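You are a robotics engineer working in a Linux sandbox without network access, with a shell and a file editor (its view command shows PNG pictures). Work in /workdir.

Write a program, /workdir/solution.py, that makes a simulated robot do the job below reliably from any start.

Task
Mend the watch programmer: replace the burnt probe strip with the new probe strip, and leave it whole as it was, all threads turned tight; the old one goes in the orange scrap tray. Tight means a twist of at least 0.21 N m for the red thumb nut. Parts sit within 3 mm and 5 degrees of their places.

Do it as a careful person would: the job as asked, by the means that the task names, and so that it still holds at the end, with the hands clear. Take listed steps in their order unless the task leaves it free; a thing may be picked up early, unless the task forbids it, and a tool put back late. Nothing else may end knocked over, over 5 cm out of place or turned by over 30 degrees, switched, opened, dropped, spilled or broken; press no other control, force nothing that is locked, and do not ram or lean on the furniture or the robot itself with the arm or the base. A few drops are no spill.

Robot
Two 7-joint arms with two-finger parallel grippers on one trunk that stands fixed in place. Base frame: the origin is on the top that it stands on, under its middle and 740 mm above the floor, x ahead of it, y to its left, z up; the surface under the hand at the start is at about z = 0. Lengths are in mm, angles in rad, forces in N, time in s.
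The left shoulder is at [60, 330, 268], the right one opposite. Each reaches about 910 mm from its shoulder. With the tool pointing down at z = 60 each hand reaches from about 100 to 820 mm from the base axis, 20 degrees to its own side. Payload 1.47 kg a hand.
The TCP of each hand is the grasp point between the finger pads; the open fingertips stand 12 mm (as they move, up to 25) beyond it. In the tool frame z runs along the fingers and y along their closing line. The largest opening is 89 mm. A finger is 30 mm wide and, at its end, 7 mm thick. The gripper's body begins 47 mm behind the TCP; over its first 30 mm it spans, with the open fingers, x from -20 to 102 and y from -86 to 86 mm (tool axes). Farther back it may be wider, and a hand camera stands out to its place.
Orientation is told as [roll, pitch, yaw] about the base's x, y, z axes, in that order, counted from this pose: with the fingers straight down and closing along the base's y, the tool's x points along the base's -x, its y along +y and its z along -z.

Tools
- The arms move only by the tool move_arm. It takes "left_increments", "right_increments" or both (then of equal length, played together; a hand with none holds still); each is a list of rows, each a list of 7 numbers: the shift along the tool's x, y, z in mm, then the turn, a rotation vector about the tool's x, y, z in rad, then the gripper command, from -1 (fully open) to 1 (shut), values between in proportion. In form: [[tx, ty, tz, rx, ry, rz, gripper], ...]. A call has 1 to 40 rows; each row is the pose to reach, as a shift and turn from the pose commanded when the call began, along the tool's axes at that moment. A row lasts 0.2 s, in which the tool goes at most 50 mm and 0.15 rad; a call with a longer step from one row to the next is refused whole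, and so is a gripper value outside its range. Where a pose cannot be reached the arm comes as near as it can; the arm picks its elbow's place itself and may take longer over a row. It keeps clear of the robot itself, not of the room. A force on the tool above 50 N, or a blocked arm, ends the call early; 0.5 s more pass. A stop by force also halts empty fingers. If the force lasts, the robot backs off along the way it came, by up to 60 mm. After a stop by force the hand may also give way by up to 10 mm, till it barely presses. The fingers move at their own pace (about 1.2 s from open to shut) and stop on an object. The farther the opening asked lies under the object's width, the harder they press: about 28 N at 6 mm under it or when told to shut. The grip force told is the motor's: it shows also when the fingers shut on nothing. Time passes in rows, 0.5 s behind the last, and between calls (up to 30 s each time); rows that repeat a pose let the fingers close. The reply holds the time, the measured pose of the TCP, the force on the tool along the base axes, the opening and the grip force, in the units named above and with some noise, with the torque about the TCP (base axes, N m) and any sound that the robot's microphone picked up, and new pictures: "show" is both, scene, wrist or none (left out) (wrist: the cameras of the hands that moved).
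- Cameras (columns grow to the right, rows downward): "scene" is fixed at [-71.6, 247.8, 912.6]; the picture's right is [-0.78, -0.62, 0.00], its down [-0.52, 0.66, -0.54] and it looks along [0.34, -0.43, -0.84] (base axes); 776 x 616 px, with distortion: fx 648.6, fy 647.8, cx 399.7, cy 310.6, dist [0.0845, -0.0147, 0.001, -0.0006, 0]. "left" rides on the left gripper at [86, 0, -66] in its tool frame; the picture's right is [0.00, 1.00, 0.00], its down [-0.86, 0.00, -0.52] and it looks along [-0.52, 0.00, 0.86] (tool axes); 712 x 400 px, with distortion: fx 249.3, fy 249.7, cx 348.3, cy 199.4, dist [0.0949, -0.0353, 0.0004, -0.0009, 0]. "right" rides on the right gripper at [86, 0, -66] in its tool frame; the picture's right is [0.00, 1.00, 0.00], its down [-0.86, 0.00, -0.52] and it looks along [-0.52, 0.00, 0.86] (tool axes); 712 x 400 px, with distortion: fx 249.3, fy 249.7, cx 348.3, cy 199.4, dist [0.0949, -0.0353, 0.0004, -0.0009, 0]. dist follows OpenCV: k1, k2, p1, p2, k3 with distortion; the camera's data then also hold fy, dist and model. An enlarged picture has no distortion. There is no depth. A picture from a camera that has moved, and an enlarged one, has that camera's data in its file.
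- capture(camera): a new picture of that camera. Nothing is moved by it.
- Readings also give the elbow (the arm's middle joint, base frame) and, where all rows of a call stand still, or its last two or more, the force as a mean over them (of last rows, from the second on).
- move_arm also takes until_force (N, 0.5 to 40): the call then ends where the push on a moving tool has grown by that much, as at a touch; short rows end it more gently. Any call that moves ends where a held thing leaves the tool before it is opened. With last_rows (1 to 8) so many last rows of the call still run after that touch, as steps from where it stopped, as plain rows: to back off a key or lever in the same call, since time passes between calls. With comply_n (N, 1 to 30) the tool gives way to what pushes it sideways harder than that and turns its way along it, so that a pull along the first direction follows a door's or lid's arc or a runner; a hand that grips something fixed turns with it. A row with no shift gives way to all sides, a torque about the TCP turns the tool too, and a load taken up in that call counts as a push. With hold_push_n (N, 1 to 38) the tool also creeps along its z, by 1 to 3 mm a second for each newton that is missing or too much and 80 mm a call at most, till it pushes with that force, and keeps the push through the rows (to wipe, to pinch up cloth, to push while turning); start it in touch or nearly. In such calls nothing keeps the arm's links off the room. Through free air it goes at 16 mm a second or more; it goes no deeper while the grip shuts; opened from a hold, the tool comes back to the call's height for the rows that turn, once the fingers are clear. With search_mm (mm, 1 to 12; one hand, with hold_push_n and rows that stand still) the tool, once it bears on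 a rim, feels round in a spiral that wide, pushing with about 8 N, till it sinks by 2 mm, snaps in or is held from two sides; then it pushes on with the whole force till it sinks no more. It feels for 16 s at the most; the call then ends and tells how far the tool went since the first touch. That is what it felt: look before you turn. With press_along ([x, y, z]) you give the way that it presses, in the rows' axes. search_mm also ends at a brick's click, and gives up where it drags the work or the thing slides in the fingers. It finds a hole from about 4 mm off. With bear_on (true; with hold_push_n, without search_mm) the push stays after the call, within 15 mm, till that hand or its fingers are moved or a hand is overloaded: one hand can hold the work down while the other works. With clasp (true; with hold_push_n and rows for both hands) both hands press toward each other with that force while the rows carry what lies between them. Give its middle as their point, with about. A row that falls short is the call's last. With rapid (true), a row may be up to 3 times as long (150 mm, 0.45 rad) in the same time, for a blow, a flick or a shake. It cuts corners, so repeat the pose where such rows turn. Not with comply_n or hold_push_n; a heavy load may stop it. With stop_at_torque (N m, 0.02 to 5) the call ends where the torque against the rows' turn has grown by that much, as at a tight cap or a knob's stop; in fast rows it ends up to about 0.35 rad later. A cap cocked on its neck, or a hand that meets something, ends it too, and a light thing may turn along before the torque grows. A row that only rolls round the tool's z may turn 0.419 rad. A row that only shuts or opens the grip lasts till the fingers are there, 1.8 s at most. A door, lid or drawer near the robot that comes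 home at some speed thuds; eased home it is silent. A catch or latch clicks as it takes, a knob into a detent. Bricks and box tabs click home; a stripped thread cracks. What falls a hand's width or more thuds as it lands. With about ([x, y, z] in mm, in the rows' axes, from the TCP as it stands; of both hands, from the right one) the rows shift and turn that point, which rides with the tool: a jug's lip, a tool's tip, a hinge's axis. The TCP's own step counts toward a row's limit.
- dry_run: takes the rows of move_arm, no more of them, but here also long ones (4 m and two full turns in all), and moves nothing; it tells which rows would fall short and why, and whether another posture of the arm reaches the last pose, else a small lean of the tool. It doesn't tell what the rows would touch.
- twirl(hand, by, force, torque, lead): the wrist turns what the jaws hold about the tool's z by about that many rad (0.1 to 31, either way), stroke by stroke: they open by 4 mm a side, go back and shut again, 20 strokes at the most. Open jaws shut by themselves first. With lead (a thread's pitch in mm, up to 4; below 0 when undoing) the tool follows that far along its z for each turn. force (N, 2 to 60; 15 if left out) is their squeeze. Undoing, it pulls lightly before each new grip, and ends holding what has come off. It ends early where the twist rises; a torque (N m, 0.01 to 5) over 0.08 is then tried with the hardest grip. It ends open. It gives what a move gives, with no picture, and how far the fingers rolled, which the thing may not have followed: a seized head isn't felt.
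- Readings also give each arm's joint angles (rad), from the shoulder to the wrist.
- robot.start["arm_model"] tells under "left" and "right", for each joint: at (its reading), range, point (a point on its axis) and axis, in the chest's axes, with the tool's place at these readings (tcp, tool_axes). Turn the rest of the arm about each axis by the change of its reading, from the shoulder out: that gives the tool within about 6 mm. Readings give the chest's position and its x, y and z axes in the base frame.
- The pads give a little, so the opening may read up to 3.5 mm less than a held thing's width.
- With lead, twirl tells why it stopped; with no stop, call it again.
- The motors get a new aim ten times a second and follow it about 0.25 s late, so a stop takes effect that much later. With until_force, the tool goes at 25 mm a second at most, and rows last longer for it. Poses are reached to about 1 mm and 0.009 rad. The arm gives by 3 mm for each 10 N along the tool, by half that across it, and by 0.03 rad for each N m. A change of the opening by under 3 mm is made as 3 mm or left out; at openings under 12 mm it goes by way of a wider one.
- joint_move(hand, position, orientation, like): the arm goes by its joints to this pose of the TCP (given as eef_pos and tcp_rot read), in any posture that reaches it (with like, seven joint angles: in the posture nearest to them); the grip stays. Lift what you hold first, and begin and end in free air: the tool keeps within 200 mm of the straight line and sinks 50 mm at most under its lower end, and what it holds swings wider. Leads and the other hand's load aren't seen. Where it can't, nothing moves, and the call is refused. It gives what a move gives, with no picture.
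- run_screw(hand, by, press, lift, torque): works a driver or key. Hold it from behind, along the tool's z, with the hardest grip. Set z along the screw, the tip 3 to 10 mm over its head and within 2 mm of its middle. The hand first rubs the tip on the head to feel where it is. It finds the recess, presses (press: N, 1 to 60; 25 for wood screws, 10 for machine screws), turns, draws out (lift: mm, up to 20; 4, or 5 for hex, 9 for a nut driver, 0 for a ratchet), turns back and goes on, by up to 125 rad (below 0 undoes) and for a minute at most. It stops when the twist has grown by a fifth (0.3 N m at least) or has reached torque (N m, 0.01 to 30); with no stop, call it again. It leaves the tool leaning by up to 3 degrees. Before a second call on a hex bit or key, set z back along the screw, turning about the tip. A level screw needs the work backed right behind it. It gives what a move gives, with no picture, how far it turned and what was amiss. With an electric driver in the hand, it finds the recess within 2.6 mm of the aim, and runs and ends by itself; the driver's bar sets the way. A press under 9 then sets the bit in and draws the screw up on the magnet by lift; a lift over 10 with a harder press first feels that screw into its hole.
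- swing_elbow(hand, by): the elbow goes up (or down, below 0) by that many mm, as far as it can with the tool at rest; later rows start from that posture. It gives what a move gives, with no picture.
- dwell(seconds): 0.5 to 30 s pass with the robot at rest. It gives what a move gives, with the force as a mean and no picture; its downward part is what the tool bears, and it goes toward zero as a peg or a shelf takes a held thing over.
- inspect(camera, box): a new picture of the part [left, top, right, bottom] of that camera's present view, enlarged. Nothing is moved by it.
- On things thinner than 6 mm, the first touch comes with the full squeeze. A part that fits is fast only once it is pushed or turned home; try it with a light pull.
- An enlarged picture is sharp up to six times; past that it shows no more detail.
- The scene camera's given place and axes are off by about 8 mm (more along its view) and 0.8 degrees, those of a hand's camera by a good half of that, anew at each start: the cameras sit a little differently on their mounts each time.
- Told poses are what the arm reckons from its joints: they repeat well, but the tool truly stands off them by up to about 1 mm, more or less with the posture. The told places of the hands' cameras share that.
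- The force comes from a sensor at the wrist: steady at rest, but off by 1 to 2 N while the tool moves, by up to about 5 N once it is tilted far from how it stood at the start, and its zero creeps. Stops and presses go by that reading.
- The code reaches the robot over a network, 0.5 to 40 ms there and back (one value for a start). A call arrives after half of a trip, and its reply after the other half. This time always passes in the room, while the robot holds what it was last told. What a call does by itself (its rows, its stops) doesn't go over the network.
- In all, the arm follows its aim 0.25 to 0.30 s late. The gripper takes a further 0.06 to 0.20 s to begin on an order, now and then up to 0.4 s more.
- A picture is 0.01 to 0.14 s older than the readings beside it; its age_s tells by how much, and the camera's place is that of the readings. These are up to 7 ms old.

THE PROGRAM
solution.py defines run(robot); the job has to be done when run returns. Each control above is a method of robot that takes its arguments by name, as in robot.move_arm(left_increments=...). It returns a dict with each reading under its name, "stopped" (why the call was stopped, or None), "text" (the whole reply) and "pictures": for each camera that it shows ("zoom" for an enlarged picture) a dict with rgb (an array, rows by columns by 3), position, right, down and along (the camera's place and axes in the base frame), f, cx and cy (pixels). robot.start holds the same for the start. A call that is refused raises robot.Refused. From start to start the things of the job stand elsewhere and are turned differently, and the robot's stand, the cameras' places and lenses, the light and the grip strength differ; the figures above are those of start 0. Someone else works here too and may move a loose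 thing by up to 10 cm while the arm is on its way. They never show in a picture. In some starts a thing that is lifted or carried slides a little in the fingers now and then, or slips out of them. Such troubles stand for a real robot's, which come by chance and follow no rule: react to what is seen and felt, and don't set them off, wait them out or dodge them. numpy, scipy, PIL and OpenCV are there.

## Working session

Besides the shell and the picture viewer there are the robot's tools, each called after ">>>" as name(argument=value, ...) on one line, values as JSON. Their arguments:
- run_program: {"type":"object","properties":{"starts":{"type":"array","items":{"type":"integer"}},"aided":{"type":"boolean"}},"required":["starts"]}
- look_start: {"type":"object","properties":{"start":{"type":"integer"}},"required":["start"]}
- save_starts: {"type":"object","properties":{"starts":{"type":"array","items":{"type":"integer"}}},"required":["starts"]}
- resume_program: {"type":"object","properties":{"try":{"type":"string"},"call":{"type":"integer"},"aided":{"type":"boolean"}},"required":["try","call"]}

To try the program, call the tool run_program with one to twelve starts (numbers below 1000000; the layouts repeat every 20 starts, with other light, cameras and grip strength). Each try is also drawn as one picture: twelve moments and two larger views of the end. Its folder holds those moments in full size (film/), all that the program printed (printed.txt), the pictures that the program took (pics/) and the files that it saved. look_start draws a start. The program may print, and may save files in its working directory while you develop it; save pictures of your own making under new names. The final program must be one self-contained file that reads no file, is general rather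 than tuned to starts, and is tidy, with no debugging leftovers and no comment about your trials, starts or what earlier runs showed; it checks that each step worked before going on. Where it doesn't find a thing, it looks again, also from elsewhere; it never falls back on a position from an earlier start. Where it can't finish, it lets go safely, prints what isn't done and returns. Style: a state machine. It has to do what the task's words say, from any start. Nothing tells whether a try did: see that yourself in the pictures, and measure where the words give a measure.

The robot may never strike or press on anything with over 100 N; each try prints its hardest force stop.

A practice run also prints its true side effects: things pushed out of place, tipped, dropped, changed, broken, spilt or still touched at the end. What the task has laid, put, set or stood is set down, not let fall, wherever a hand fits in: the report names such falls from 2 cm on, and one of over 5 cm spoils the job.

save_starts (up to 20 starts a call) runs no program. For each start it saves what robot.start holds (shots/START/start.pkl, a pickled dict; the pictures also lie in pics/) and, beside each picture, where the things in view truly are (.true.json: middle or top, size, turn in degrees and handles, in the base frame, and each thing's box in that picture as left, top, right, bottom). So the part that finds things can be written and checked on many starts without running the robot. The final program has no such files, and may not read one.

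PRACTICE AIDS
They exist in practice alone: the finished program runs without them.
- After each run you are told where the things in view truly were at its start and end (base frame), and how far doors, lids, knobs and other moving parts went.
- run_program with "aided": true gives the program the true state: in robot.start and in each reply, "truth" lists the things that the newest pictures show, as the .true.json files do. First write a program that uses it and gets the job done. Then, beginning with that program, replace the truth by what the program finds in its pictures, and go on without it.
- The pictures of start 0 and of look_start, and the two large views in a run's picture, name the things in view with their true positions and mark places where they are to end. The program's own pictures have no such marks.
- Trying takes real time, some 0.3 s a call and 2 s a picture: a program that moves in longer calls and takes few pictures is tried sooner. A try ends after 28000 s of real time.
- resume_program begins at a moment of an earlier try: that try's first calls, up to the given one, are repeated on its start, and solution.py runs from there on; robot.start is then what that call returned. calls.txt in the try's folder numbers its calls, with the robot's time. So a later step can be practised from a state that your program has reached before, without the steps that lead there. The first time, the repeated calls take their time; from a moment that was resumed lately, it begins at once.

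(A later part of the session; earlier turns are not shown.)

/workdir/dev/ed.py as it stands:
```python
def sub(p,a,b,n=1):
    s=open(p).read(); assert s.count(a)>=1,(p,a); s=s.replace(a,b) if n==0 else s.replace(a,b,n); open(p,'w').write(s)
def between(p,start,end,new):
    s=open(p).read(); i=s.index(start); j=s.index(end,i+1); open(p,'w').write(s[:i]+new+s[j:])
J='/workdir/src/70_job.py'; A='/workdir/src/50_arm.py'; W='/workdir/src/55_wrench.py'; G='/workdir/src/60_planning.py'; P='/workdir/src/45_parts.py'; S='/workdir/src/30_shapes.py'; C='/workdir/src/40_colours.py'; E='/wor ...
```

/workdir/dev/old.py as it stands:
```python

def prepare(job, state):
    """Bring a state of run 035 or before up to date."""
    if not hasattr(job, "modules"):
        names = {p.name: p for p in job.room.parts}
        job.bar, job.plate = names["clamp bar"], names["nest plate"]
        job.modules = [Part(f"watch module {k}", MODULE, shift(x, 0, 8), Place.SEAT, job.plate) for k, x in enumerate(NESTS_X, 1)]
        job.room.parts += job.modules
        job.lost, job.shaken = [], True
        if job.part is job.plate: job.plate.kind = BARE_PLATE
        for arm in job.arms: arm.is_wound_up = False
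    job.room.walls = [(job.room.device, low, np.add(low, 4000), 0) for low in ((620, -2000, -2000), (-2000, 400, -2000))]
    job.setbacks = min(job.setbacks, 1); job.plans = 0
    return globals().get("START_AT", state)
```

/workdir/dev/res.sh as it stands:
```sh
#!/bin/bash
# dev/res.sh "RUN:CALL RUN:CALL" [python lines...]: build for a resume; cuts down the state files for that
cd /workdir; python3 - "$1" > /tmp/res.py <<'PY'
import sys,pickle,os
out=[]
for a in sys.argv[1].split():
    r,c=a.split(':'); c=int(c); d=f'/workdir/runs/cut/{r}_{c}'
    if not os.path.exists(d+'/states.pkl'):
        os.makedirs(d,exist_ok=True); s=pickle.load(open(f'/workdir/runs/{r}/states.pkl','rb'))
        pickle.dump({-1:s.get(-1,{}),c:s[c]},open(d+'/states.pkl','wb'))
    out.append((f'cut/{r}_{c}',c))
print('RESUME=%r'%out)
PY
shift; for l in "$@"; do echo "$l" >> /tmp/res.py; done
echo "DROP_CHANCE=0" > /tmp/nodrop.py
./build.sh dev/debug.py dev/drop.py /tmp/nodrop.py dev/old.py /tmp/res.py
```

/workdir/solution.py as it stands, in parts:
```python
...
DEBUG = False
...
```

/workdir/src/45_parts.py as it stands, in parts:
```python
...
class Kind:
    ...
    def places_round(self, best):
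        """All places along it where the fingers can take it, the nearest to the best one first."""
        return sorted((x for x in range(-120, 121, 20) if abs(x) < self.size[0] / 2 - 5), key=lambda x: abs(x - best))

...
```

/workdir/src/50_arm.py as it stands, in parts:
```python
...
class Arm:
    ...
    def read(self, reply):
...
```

```bash
cd /workdir && grep -v "   fit\|   way\|hold d" runs/045_start10/log.txt | cut -c1-130 | head -120
```

```text
resumed cut/035_start10_186 186 miss 0.8
[186 0s] FIND  
SUMMARY exam True None lean 3.1 tilt 0.21 [338.   1.  32.] ([338.0, 1.0, 32.0], 168)
[209 485s] SIGHT nest plate left tool [ 0. -0.] roll -0.4 -> TABLE [272. 184.] 180 roll 0.6
[210 514s] PICK_UP  
[217 522s] LIFT  
[218 522s] TURN_OVER  
[228 544s] CARRY  
[231 554s] LOWER  
   down [ 2.  -0.6 -0.9] [-0.5 -0.3  1.1] [-0.07 -0.13  0.02]
[235 560s] RELEASE  
[237 563s] FIND  
SUMMARY exam True None lean -1.6 tilt 0.00 [256. 198.  27.] ([257.0, 198.0, 27.0], 90)
[260 596s] SIGHT nest plate left tool [-40.   0.] roll 0.2 -> TABLE [256. 200.] 157 roll 0.2
[261 622s] PICK_UP  
[268 630s] LIFT  
[269 631s] TURN_OVER  
[278 653s] CARRY  
[280 662s] LOWER  
   down [ 0.   0.7 -0.6] [-0.9  0.   0.7] [-0.07 -0.29 -0.1 ]
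[284 668s] RELEASE  
[286 671s] FIND  
SUMMARY exam True TABLE lean 0.0 tilt 0.00 [322. 184.   6.] ([321.0, 184.0, 6.0], 0)
Done: nest plate on the table.
[309 703s] COUNT  
   nest 0.45 [ 0.91  0.27 -0.72] [ 0.02 -0.01 -0.01]
   nest 0.47 [-2.05  2.06  1.72] [-0.02  0.03 -0.  ]
   nest 0.45 [ 2.31  0.03 -0.32] [0.02 0.   0.  ]
   nest 0.33 [ 1.12  0.13 -0.3 ] [0.02 0.07 0.  ]
[318 746s] FIND  
SUMMARY exam True None lean 0.6 tilt 0.00 [302.  37.  34.] ([323.0, 19.0, 24.0], 180)
[336 798s] FIND  
SUMMARY exam True None lean 2.9 tilt 0.00 [322.  55.  21.] ([323.0, 59.0, 24.0], 180)
[354 862s] FIND  
SUMMARY exam True None lean 3.1 tilt 0.00 [375. -64.   6.] ([380.0, -78.0, 6.0], 180)
[374 921s] FIND  
SUMMARY exam True None lean 2.9 tilt 0.00 [317.  39.  44.] ([323.0, 59.0, 24.0], 180)
[394 980s] SIGHT watch module 1 left tool [0. 0.] roll 0.9 -> TABLE [368. 472.] -45 roll 1.9
[395 994s] PICK_UP  
Setback in PICK_UP: the fingers don't have the watch module 1
[402 1002s] RECOVER  
[404 1006s] FIND  
SUMMARY exam True None lean 3.1 tilt 0.00 [312.  -6.  26.] ([320.0, -5.0, 24.0], 180)
[412 1025s] DRAG  
[419 1057s] FIND  
SUMMARY exam True None lean 3.1 tilt 0.00 [360. -43.   6.] ([366.0, -40.0, 6.0], 180)
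[427 1073s] DRAG  
[436 1108s] FIND  
SUMMARY exam True None lean 3.1 tilt 0.00 [358. -25.  14.] ([358.0, -14.0, 12.0], 154)
[447 1130s] SIGHT watch module 1 left tool [0. 0.] roll -2.3 -> TABLE [384. 440.] 90 roll -1.9
[451 1149s] PICK_UP  
[458 1156s] LIFT  
[459 1157s] CARRY  
   !! 460 stopped in row 2 (left hand): the held thing left the tool; the commanded pose is now the measured one
Setback in CARRY: it slipped out of the left hand
[460 1158s] RECOVER  
[462 1161s] FIND  
SUMMARY exam True None lean 3.1 tilt 0.00 [360. -18.   6.] ([360.0, -12.0, 10.0], 162)
[470 1176s] DRAG  
[480 1209s] FIND  
SUMMARY exam True None lean 2.9 tilt 0.00 [365. -38.   8.] ([366.0, -46.0, 6.0], 180)
[488 1226s] DRAG  
[498 1260s] FIND  
SUMMARY exam True None lean 2.9 tilt 0.00 [362. -39.   8.] ([366.0, -46.0, 6.0], 180)
[506 1277s] DRAG  
SUMMARY calls 506 clock 1277 MB 226 left ['watch module 1 on the table']
```

View /workdir/runs/045_start10/film.png

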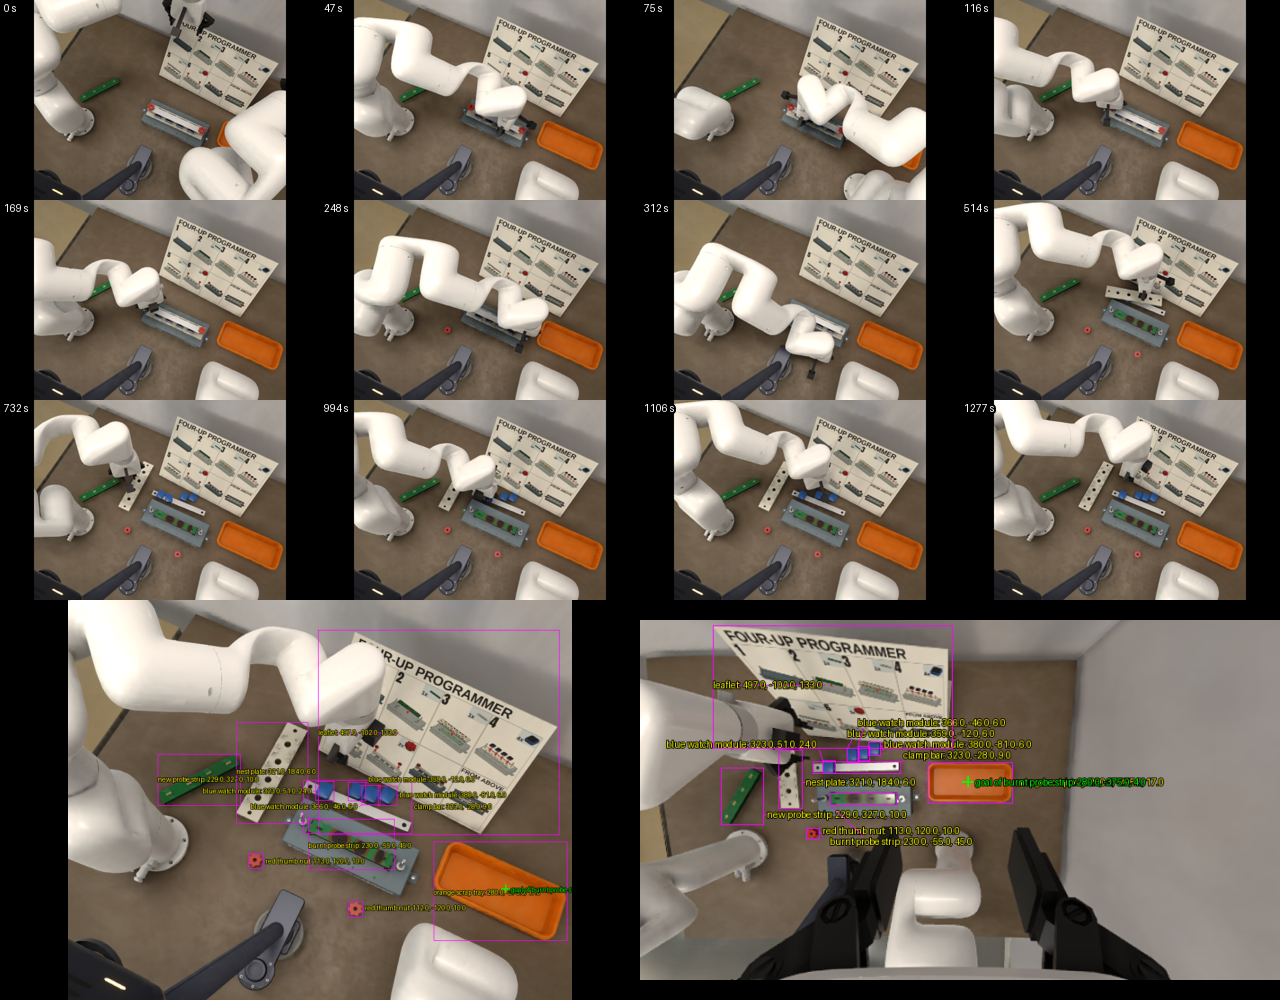

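>>> resume_program(try="035_start0", call=205, aided=true)

```text
start 0: the program ran to its end; ended at 842 s after 139 calls; force stops 0; side effects: none; picture: runs/046_start0/film.png
truly, at the start (base frame, mm): new probe strip middle [305.0, 151.0, 10.0], turned -171.0 degrees; nest plate middle [230.0, -105.0, 53.0], turned -90.0 degrees; clamp bar middle [230.0, -105.0, 75.0], turned -90.0 degrees; blue watch module middle [230.0, -30.0, 60.0], turned -90.0 degrees; blue watch module middle [230.0, -80.0, 60.0], turned -90.0 degrees; blue watch module middle [230.0, -130.0, 60.0], turned -90.0 degrees; blue watch module middle [230.0, -180.0, 60.0], turned -90.0 degrees; red thumb nut middle [230.0, 10.0, 93.0], turned -90.0 degrees; red thumb nut middle [230.0, -220.0, 93.0], turned -90.0 degrees; orange scrap tray top [280.0, -425.0, 4.0], turned -90.0 degrees; leaflet middle [497.0, -151.0, 133.0], turned -93.0 degrees; orange scrap tray middle [280.0, -425.0, 17.0], turned -90.0 degrees
truly, at the end (base frame, mm): new probe strip middle [305.0, 151.0, 10.0], turned -171.0 degrees; nest plate middle [336.0, 296.0, 6.0], turned -22.0 degrees; clamp bar middle [353.0, -23.0, 9.0], turned 90.0 degrees; blue watch module middle [266.0, 324.0, 14.0], turned -22.0 degrees; blue watch module middle [313.0, 305.0, 14.0], turned -22.0 degrees; blue watch module middle [359.0, 287.0, 14.0], turned -22.0 degrees; blue watch module middle [405.0, 268.0, 14.0], turned -22.0 degrees; red thumb nut middle [366.0, 457.0, 10.0], turned 0.0 degrees; red thumb nut middle [159.0, -551.0, 10.0], turned 78.0 degrees; burnt probe strip middle [230.0, -105.0, 45.0], turned -90.0 degrees; orange scrap tray top [280.0, -425.0, 4.0], turned -90.0 degrees
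SUMMARY exam True TABLE lean 0.0 tilt 0.00 [352. -23.   9.] ([353.0, -23.0, 9.0], 0)
SUMMARY calls 344 clock 842 MB 252 left ['burnt probe strip in the scrap tray']
```

>>> resume_program(try="033_start1", call=175, aided=true)

```text
start 1: the program ran to its end; ended at 362 s after 14 calls; force stops 0; side effects: none; picture: runs/047_start1/film.png
truly, at the start (base frame, mm): new probe strip middle [269.0, 228.0, 10.0], turned -36.0 degrees; nest plate middle [280.0, -55.0, 53.0], turned -90.0 degrees; clamp bar middle [280.0, -55.0, 75.0], turned -90.0 degrees; blue watch module middle [280.0, 20.0, 60.0], turned -90.0 degrees; blue watch module middle [280.0, -30.0, 60.0], turned -90.0 degrees; blue watch module middle [280.0, -80.0, 60.0], turned -90.0 degrees; blue watch module middle [280.0, -130.0, 60.0], turned -90.0 degrees; red thumb nut middle [280.0, 60.0, 93.0], turned -90.0 degrees; red thumb nut middle [280.0, -170.0, 93.0], turned -90.0 degrees; orange scrap tray top [330.0, -375.0, 4.0], turned -90.0 degrees; leaflet middle [545.0, 24.0, 133.0], turned -88.0 degrees; orange scrap tray middle [330.0, -375.0, 17.0], turned -90.0 degrees
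truly, at the end (base frame, mm): new probe strip middle [269.0, 228.0, 10.0], turned -36.0 degrees; nest plate middle [253.0, -391.0, 36.0], turned 180.0 degrees; clamp bar middle [369.0, 344.0, 9.0], turned 1.0 degrees; blue watch module middle [333.0, -328.0, 20.0], turned 43.0 degrees; blue watch module middle [302.0, -349.0, 23.0], turned -160.0 degrees; blue watch module middle [241.0, -348.0, 18.0], turned 180.0 degrees; blue watch module middle [197.0, -317.0, 6.0], turned 169.0 degrees; red thumb nut middle [144.0, -102.0, 10.0], turned -104.0 degrees; red thumb nut middle [144.0, 105.0, 10.0], turned 11.0 degrees; burnt probe strip middle [280.0, -55.0, 45.0], turned -90.0 degrees; orange scrap tray top [331.0, -375.0, 4.0], turned -90.0 degrees
AttributeError: 'Arm' object has no attribute 'beyond'
```

```bash
cd /workdir && for r in 046_start0 047_start1; do grep -v "   fit\|   way\|hold d" runs/$r/log.txt | cut -c1-130 | head -50; done
```

```text
resumed cut/035_start0_205 205 miss 0.4
[205 0s] FIND  
SUMMARY exam True None lean -1.6 tilt 0.21 [295. -54.  13.] ([298.0, -52.0, 12.0], 90)
[213 478s] SIGHT clamp bar right tool [120.  -0.] roll 0.5 -> TABLE [336. -40.] 90 roll 0.6
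[214 506s] PICK_UP  
[221 514s] LIFT  
[222 515s] TURN_OVER  
   !! 223 stopped in row 23 (right hand): the held thing left the tool; the commanded pose is now the measured one
Setback in TURN_OVER: it slipped out of the right hand
[223 520s] RECOVER  
[225 522s] FIND  
SUMMARY exam True None lean 3.1 tilt 0.00 [335. -87.   9.] ([335.0, -87.0, 9.0], 180)
[242 582s] SIGHT clamp bar right tool [40. -0.] roll 0.5 -> TABLE [352. -24.] 90 roll 0.7
[243 608s] PICK_UP  
[248 614s] LIFT  
[249 615s] TURN_OVER  
[259 635s] CARRY  
[262 646s] LOWER  
   down [ 1.9 -0.3  0.9] [-1.  -0.4  0.6] [-0.11 -0.08 -0.09]
[266 652s] RELEASE  
[268 656s] FIND  
SUMMARY exam True None lean 1.6 tilt 0.00 [355. -23.  12.] ([354.0, -23.0, 12.0], 90)
[276 672s] SIGHT clamp bar left tool [40. -0.] roll 2.4 -> TABLE [352. -24.] 90 roll 2.4
[277 696s] PICK_UP  
[284 704s] LIFT  
[285 705s] TURN_OVER  
[293 724s] CARRY  
[296 734s] LOWER  
   down [ 0.5 -0.1  0.9] [ 0.3  0.  -0.4] [0.13 0.08 0.04]
[300 739s] RELEASE  
[302 743s] FIND  
SUMMARY exam True TABLE lean 0.0 tilt 0.00 [352. -23.   9.] ([353.0, -23.0, 9.0], 0)
Done: clamp bar on the table.
[310 761s] COUNT  
   nest 0.69 [ 0.39 -0.4   1.04] [ 0.01 -0.03 -0.  ]
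   nest 0.77 [ 0.44 -0.21  1.19] [ 0.01 -0.04 -0.  ]
   nest 0.75 [ 0.14 -0.    1.19] [0.02 0.01 0.  ]
   nest 0.70 [ 0.2  -0.2   1.03] [ 0.   -0.01  0.01]
[319 806s] SIGHT nest plate left tool [ 0. -0.] roll -0.4 -> TABLE [336. 296.] -23 roll -0.3
   off [[-113.3, 0.1, 0.0], [112.7, -0.1, -0.0]]
[324 816s] GRASP  
   seen 0.94 [ 0.21 -0.01 -0.05]
[333 824s] LIFT  
   share 0.91 of 0.94
[335 828s] CARRY  
   share 0.94 of 0.94
[337 833s] LOWER  
   down [-0.5 -0.2  0.3] [-1.1 -0.6 -2.4] [ 0.09 -0.16 -0.01]
[341 839s] RELEASE  
[343 842s] VERIFY  
resumed cut/033_start1_175 175 miss 1.2
[175 0s] FIND  
Traceback (most recent call last):
  File "solution.py", line 2394, in run
    try: _run(robot)
         ~~~~^^^^^^^
  File "solution.py", line 2435, in _run
    state = job.advance(state)
  File "solution.py", line 1578, in advance
    return getattr(self, state.name.lower())()
           ~~~~~~~~~~~~~~~~~~~~~~~~~~~~~~~~~^^
  File "solution.py", line 2299, in find
    return State.NEXT if self.examine(self.part.pose) else State.SEARCH
                         ~~~~~~~~~~~~^^^^^^^^^^^^^^^^
  File "solution.py", line 2466, in examine
    ok = _examine(self, centre, first)
  File "solution.py", line 2282, in examine
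    part, room, views = self.part, self.room, self.survey_near(centre)
                                              ~~~~~~~~~~~~~~~~^^^^^^^^
  File "solution.py", line 2278, in survey_near
    return self.views_round(centre, np.array(ALL_ROUND) + 0.15 * (self.setbacks - 1))
           ~~~~~~~~~~~~~~~~^^^^^^^^^^^^^^^^^^^^^^^^^^^^^^^^^^^^^^^^^^^^^^^^^^^^^^^^^^
  File "solution.py", line 1666, in views_round
    return self.views_from([downward(*centre[:2, 3], z, azimuth) @ shift(x) for x in (60, 30, 0, -30)]
           ~~~~~~~~~~~~~~~^^^^^^^^^^^^^^^^^^^^^^^^^^^^^^^^^^^^^^^^^^^^^^^^^^^^^^^^^^^^^^^^^^^^^^^^^^^^
  File "solution.py", line 1657, in views_from
    if (pose := self.easiest(poses)) is not None:
                ~~~~~~~~~~~~^^^^^^^
  File "solution.py", line 1634, in easiest
    cost = self.room.strain(self.arm, np.array(poses), self.arm.opening, self.room.fixtures())
  File "solution.py", line 1398, in strain
    for pose in arm.beyond:
                ^^^^^^^^^^
AttributeError: 'Arm' object has no attribute 'beyond'
```

```bash
cd /workdir && python3 - <<'EOF'
exec(open('dev/ed.py').read())
sub(P,"sorted((x for x in range(-120, 121, 20) if abs(x) < self.size[0] / 2 - 5), key=lambda x: abs(x - best))","sorted((x for x in range(-100, 101, 20) if abs(x) < self.size[0] / 2 - 20), key=lambda x: abs(x - best))")
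sub('dev/old.py',"arm.is_wound_up = False","arm.is_wound_up = False; arm.beyond = []")
EOF
dev/res.sh "035_start0:205 035_start5:154 035_start8:159 035_start10:186 033_start1:175" 'STOP = lambda job, state: state is State.SIGHT and job.part.kind is BURNT_STRIP or job.plans > 8 or job.setbacks > 4 or (state is State.TURN_OVER and job.part is job.bar)'; python3 dev/lint.py
```

```text
(no output)
```

>>> resume_program(try="035_start0", call=205, aided=true)

```text
start 0: the program ran to its end; ended at 1013 s after 164 calls; force stops 0; side effects: none; picture: runs/048_start0/film.png
truly, at the start (base frame, mm): new probe strip middle [305.0, 151.0, 10.0], turned -171.0 degrees; nest plate middle [230.0, -105.0, 53.0], turned -90.0 degrees; clamp bar middle [230.0, -105.0, 75.0], turned -90.0 degrees; blue watch module middle [230.0, -30.0, 60.0], turned -90.0 degrees; blue watch module middle [230.0, -80.0, 60.0], turned -90.0 degrees; blue watch module middle [230.0, -130.0, 60.0], turned -90.0 degrees; blue watch module middle [230.0, -180.0, 60.0], turned -90.0 degrees; red thumb nut middle [230.0, 10.0, 93.0], turned -90.0 degrees; red thumb nut middle [230.0, -220.0, 93.0], turned -90.0 degrees; orange scrap tray top [280.0, -425.0, 4.0], turned -90.0 degrees; leaflet middle [497.0, -151.0, 133.0], turned -93.0 degrees; orange scrap tray middle [280.0, -425.0, 17.0], turned -90.0 degrees
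truly, at the end (base frame, mm): new probe strip middle [305.0, 151.0, 10.0], turned -171.0 degrees; nest plate middle [230.0, -105.0, 53.0], turned -90.0 degrees; clamp bar middle [297.0, -52.0, 12.0], turned -91.0 degrees; blue watch module middle [229.0, -30.0, 61.0], turned -90.0 degrees; blue watch module middle [229.0, -80.0, 61.0], turned -90.0 degrees; blue watch module middle [230.0, -130.0, 61.0], turned -90.0 degrees; blue watch module middle [230.0, -180.0, 61.0], turned -90.0 degrees; red thumb nut middle [366.0, 457.0, 10.0], turned 0.0 degrees; red thumb nut middle [159.0, -551.0, 10.0], turned 78.0 degrees; orange scrap tray top [280.0, -425.0, 4.0], turned -90.0 degrees; leaflet middle [497.0, -151.0, 133.0], turned -93.0 degrees; orange scrap tray middle [280.0, -425.0, 17.0], turned -90.0 degrees
SUMMARY exam True None lean 1.6 tilt 0.26 [288. -56.  15.] ([297.0, -52.0, 12.0], 90)
SUMMARY calls 369 clock 1013 MB 220 left ['clamp bar on the table']
```

>>> resume_program(try="033_start1", call=175, aided=true)

```text
start 1: the program ran to its end; ended at 1458 s after 413 calls; force stops 1, the hardest at 50 N; side effects: none; picture: runs/049_start1/film.png
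truly, at the start (base frame, mm): new probe strip middle [269.0, 228.0, 10.0], turned -36.0 degrees; nest plate middle [280.0, -55.0, 53.0], turned -90.0 degrees; clamp bar middle [280.0, -55.0, 75.0], turned -90.0 degrees; blue watch module middle [280.0, 20.0, 60.0], turned -90.0 degrees; blue watch module middle [280.0, -30.0, 60.0], turned -90.0 degrees; blue watch module middle [280.0, -80.0, 60.0], turned -90.0 degrees; blue watch module middle [280.0, -130.0, 60.0], turned -90.0 degrees; red thumb nut middle [280.0, 60.0, 93.0], turned -90.0 degrees; red thumb nut middle [280.0, -170.0, 93.0], turned -90.0 degrees; orange scrap tray top [330.0, -375.0, 4.0], turned -90.0 degrees; leaflet middle [545.0, 24.0, 133.0], turned -88.0 degrees; orange scrap tray middle [330.0, -375.0, 17.0], turned -90.0 degrees
truly, at the end (base frame, mm): new probe strip middle [269.0, 228.0, 10.0], turned -36.0 degrees; nest plate middle [398.0, -567.0, 6.0], turned -158.0 degrees; clamp bar middle [369.0, 344.0, 9.0], turned 1.0 degrees; blue watch module middle [495.0, -422.0, 6.0], turned 112.0 degrees; blue watch module middle [133.0, -485.0, 6.0], turned 135.0 degrees; blue watch module middle [240.0, -355.0, 6.0], turned 173.0 degrees; blue watch module middle [333.0, 443.0, 6.0], turned -44.0 degrees; red thumb nut middle [144.0, -102.0, 10.0], turned -104.0 degrees; red thumb nut middle [144.0, 105.0, 10.0], turned 11.0 degrees; burnt probe strip middle [280.0, -55.0, 45.0], turned -90.0 degrees; orange scrap tray top [331.0, -375.0, 4.0], turned -90.0 degrees; orange scrap tray middle [331.0, -375.0, 17.0], turned -90.0 degrees
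Setback in DRAG: no hand gets at the watch module 1
SUMMARY calls 588 clock 1458 MB 223 left ['watch module 1 in its seat']
```

```bash
cd /workdir && for r in 048_start0 049_start1; do grep -v "   fit\|   way\|hold d" runs/$r/log.txt | cut -c1-130 | head -90; done
```

```text
resumed cut/035_start0_205 205 miss 0.4
[205 0s] FIND  
SUMMARY exam True None lean -1.6 tilt 0.22 [295. -53.  13.] ([298.0, -52.0, 12.0], 90)
[213 478s] DRAG  
[223 530s] FIND  
SUMMARY exam True None lean -1.6 tilt 0.00 [295. -53.  12.] ([298.0, -52.0, 12.0], 90)
[234 551s] DRAG  
[244 600s] FIND  
SUMMARY exam True None lean -1.6 tilt 0.00 [295. -51.  12.] ([298.0, -52.0, 12.0], 90)
[255 621s] DRAG  
Setback in DRAG: no hand gets at the clamp bar
[255 621s] RECOVER  
[255 621s] FIND  
SUMMARY exam True None lean -1.6 tilt 0.16 [296. -54.  13.] ([298.0, -52.0, 12.0], 90)
[264 666s] DRAG  
[274 714s] FIND  
SUMMARY exam True None lean -1.6 tilt 0.17 [296. -54.  13.] ([298.0, -52.0, 12.0], 90)
[285 735s] DRAG  
[295 783s] FIND  
SUMMARY exam True None lean 1.6 tilt 0.17 [289. -65.  15.] ([298.0, -52.0, 12.0], 90)
[306 803s] DRAG  
[316 852s] FIND  
SUMMARY exam True None lean -1.6 tilt 0.16 [296. -53.  13.] ([297.0, -52.0, 12.0], 90)
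[327 874s] DRAG  
[337 923s] FIND  
SUMMARY exam True None lean 1.6 tilt 0.16 [289. -65.  15.] ([297.0, -52.0, 12.0], 90)
[348 944s] DRAG  
[358 992s] FIND  
SUMMARY exam True None lean 1.6 tilt 0.26 [288. -56.  15.] ([297.0, -52.0, 12.0], 90)
[369 1013s] DRAG  
SUMMARY calls 369 clock 1013 MB 220 left ['clamp bar on the table']
resumed cut/033_start1_175 175 miss 1.2
[175 0s] FIND  
SUMMARY exam True None lean 0.0 tilt 0.23 [ 254. -391.   37.] ([253.0, -391.0, 36.0], 14)
[198 379s] SIGHT nest plate right tool [-80.   0.] roll 0.2 -> TABLE [ 400. -568.] -157 roll 0.9
[199 408s] PICK_UP  
[206 416s] LIFT  
[207 417s] CARRY  
[208 420s] LOWER  
   down [ 0.1 -0.   1.3] [-0.3 -0.4 -0.8] [ 0.08 -0.24 -0.05]
[212 426s] RELEASE  
[214 429s] FIND  
SUMMARY exam True TABLE lean 0.0 tilt 0.00 [ 397. -567.    6.] ([398.0, -567.0, 6.0], 0)
Done: nest plate on the table.
[237 461s] COUNT  
   nest 0.39 [0.67 0.2  0.28] [ 0.02 -0.02 -0.  ]
   nest 0.39 [-1.47  0.32  0.45] [ 0.02 -0.01  0.03]
   nest 0.33 [ 1.22 -1.77  0.09] [ 0.02  0.01 -0.04]
   nest 0.44 [-0.64 -0.26  0.33] [-0.03  0.02 -0.  ]
[246 507s] FIND  
SUMMARY exam True None lean 1.6 tilt 0.00 [ 308. -345.   20.] ([302.0, -349.0, 23.0], 90)
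[264 560s] FIND  
SUMMARY exam True None lean 2.9 tilt 0.00 [ 198. -317.    8.] ([197.0, -317.0, 6.0], 180)
[282 624s] FIND  
SUMMARY exam True None lean 1.6 tilt 0.00 [ 330. -330.   20.] ([333.0, -328.0, 20.0], 90)
[300 688s] FIND  
SUMMARY exam False None lean 0.0 tilt 0.00 [ 329. -595.   14.] ([302.0, -349.0, 23.0], 90)
[304 714s] SEARCH  
SUMMARY exam True TABLE lean 0.0 tilt 0.00 [ 239. -355.    5.] ([240.0, -355.0, 6.0], 0)
[327 749s] SIGHT watch module 1 right tool [0. 0.] roll 0.2 -> TABLE [ 192. -504.] -45 roll 1.5
[328 766s] PICK_UP  
[335 774s] LIFT  
[336 776s] CARRY  
[337 779s] LOWER  
   down [ 1.4 -0.2  0.1] [-0.9 -0.6  0.4] [ 0.06 -0.08 -0.01]
[341 785s] RELEASE  
[343 788s] FIND  
SUMMARY exam True None lean 1.6 tilt 0.00 [ 188. -508.   16.] ([189.0, -508.0, 19.0], 90)
[351 808s] SIGHT watch module 1 right tool [4. 0.] roll -0.2 -> TABLE [ 176. -488.] -67 roll -0.2
[352 826s] PICK_UP  
[359 833s] LIFT  
[360 834s] CARRY  
[361 839s] LOWER  
   down [ 0.   0.  -1.8] [ 1.1 -1.4 -0.2] [-0.04  0.13 -0.23]
[365 845s] RELEASE  
[367 850s] FIND  
SUMMARY exam True TABLE lean 0.0 tilt 0.00 [ 133. -485.    6.] ([133.0, -485.0, 6.0], 0)
Done: watch module 1 on the table.
[375 866s] SIGHT watch module 2 right tool [-4.  0.] roll -0.2 -> TABLE [ 208. -536.] 23 roll -1.8
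   !! 376 right hand out of reach, approached as far as the arm can: row 18 (row 18: joint 2, 4 at its end (1 is at the shoulder);
Setback in SIGHT: the right arm falls short
[377 885s] RECOVER  
[379 887s] FIND  
SUMMARY exam True None lean 2.7 tilt 0.00 [ 197. -317.   11.] ([197.0, -317.0, 6.0], 180)
[388 910s] SIGHT watch module 2 right tool [-4.  0.] roll -0.3 -> TABLE [ 208. -536.] 23 roll -1.8
   !! 389 right hand out of reach, approached as far as the arm can: row 28 (row 28: joint 2, 4 at its end (1 is at the shoulder);
Setback in SIGHT: the right arm falls short
[390 934s] RECOVER  
[392 936s] FIND  
SUMMARY exam True None lean 2.9 tilt 0.00 [ 197. -317.    8.] ([197.0, -317.0, 6.0], 180)
[398 951s] SIGHT watch module 2 left tool [-4.  0.] roll 1.3 -> TABLE [224. 152.] -135 roll 1.6
[402 971s] PICK_UP  
   !! 409 stopped in row 1 (left hand): the force on the tool passed its limit at 50 N (the readings are from after the stop); the
Setback in PICK_UP: stopped in row 1 (left hand): the force on the tool passed its limit at 50 N (the readings are from after the 
[409 979s] RECOVER  
[411 982s] FIND  
SUMMARY exam True None lean 0.8 tilt 0.00 [ 217. -337.   15.] ([198.0, -318.0, 6.0], 180)
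[418 994s] DRAG  
Setback in DRAG: no hand gets at the watch module 2
[418 994s] RECOVER  
[418 994s] FIND  
SUMMARY exam True None lean 2.9 tilt 0.00 [ 198. -318.    8.] ([198.0, -318.0, 6.0], 180)
[426 1019s] SIGHT watch module 2 left tool [-4.  0.] roll 1.3 -> TABLE [224. 152.] -135 roll 1.6
[430 1043s] PICK_UP  
[435 1048s] LIFT  
[436 1049s] CARRY  
[438 1059s] LOWER  
   down [1.  1.4 3.3] [1.1 0.5 1.1] [ 0.03  0.03 -0.14]
[442 1065s] RELEASE  
[444 1069s] FIND  
SUMMARY exam True None lean 1.4 tilt 0.00 [206. 144.  16.] ([205.0, 144.0, 16.0], 90)
[452 1084s] SIGHT watch module 2 left tool [4. 0.] roll -1.0 -> TABLE [192. 168.] -90 roll -0.7
[454 1104s] PICK_UP  
[461 1112s] LIFT  
[462 1112s] CARRY  
[463 1118s] LOWER  
   down [-0.5 -0.1 -2.1] [ 0.4 -0.6 -0.2] [-0.04 -0.12 -0.04]
[467 1124s] RELEASE  
[469 1129s] FIND  
SUMMARY exam True TABLE lean 0.0 tilt 0.00 [332. 443.   5.] ([333.0, 443.0, 6.0], 0)
Done: watch module 2 on the table.
```

```bash
cd /workdir; grep -v "   fit\|   way\|hold d" runs/049_start1/log.txt | cut -c1-130 | sed -n '90,160p'
```

```text
Done: watch module 2 on the table.
[477 1143s] SIGHT watch module 3 right tool [4. 0.] roll -0.8 -> TABLE [ 448. -344.] 0 roll 0.0
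[481 1163s] PICK_UP  
[488 1171s] LIFT  
[489 1173s] CARRY  
[490 1177s] LOWER  
   down [-0.1 -0.1 -2.8] [-0.4  0.2  1.7] [0.13 0.04 0.07]
[494 1184s] RELEASE  
[496 1188s] FIND  
SUMMARY exam True None lean 2.7 tilt 0.00 [ 493. -422.   11.] ([494.0, -423.0, 6.0], 180)
[504 1204s] SIGHT watch module 3 right tool [4. 0.] roll -1.0 -> TABLE [ 464. -424.] -22 roll -0.2
[505 1223s] PICK_UP  
[512 1231s] LIFT  
[513 1231s] CARRY  
[514 1234s] LOWER  
   down [-0.2 -0.7  0.4] [-0.1  0.3  1.7] [0.13 0.07 0.02]
[518 1240s] RELEASE  
[520 1244s] FIND  
SUMMARY exam True None lean 1.4 tilt 0.00 [ 498. -432.   16.] ([498.0, -429.0, 16.0], 90)
[528 1260s] SIGHT watch module 3 right tool [4. 0.] roll -0.9 -> TABLE [ 464. -424.] -22 roll -0.2
[529 1279s] PICK_UP  
[536 1287s] LIFT  
[537 1288s] CARRY  
[538 1291s] LOWER  
   down [ 0.1 -0.5 -2.1] [-0.4  0.   2. ] [0.11 0.08 0.03]
[542 1297s] RELEASE  
[544 1302s] FIND  
SUMMARY exam True TABLE lean 0.0 tilt 0.00 [ 493. -422.    6.] ([495.0, -422.0, 6.0], 0)
Done: watch module 3 on the table.
Done: watch module 4 on the table.
[552 1318s] DRAG  
Setback in DRAG: no hand gets at the watch module 1
[552 1318s] RECOVER  
[552 1318s] FIND  
SUMMARY exam True TABLE lean 0.0 tilt 0.00 [ 133. -485.    5.] ([133.0, -485.0, 6.0], 0)
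[561 1353s] DRAG  
Setback in DRAG: no hand gets at the watch module 1
[561 1353s] RECOVER  
[561 1353s] FIND  
SUMMARY exam True TABLE lean 0.0 tilt 0.00 [ 131. -486.    6.] ([133.0, -485.0, 6.0], 0)
[570 1389s] DRAG  
Setback in DRAG: no hand gets at the watch module 1
[570 1389s] RECOVER  
[570 1389s] FIND  
SUMMARY exam True TABLE lean 0.0 tilt 0.00 [ 132. -484.    6.] ([133.0, -485.0, 6.0], 0)
[579 1423s] DRAG  
Setback in DRAG: no hand gets at the watch module 1
[579 1423s] RECOVER  
[579 1423s] FIND  
SUMMARY exam True TABLE lean 0.0 tilt 0.00 [ 133. -485.    6.] ([133.0, -485.0, 6.0], 0)
[588 1458s] DRAG  
Setback in DRAG: no hand gets at the watch module 1
[588 1458s] RECOVER  
SUMMARY calls 588 clock 1458 MB 223 left ['watch module 1 in its seat']
```

```bash
cd /workdir && cat build.sh; cat > build.sh <<'EOF'
#!/bin/bash
# without arguments: the clean program; with arguments: development build with these files appended
cd /workdir
if [ $# -eq 0 ]; then cat src/*.py | grep -v 'print("   \|^DEBUG = ' > solution.py; else cat src/*.py "$@" > solution.py; fi
python3 -m py_compile solution.py
EOF
./build.sh && grep -n "print(\|DEBUG" solution.py; wc -l solution.py
```

```text
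#!/bin/bash
# usage: build.sh [extra files...]
cd /workdir; cat src/*.py "$@" > solution.py && python3 -c "import solution"
1576:            print(f"Setback in {state.name}: {trouble}")
1724:            print(f"Done: {self.steps.pop(0)}.")
2208:            print(f"The {nut.name} stands {twist:.2f} N m.")
2300:        print("The programmer is whole again." if share > 0.5 else "The programmer doesn't look as it did.")
2305:            print(f"Not done: {step}.")
2312 solution.py
```

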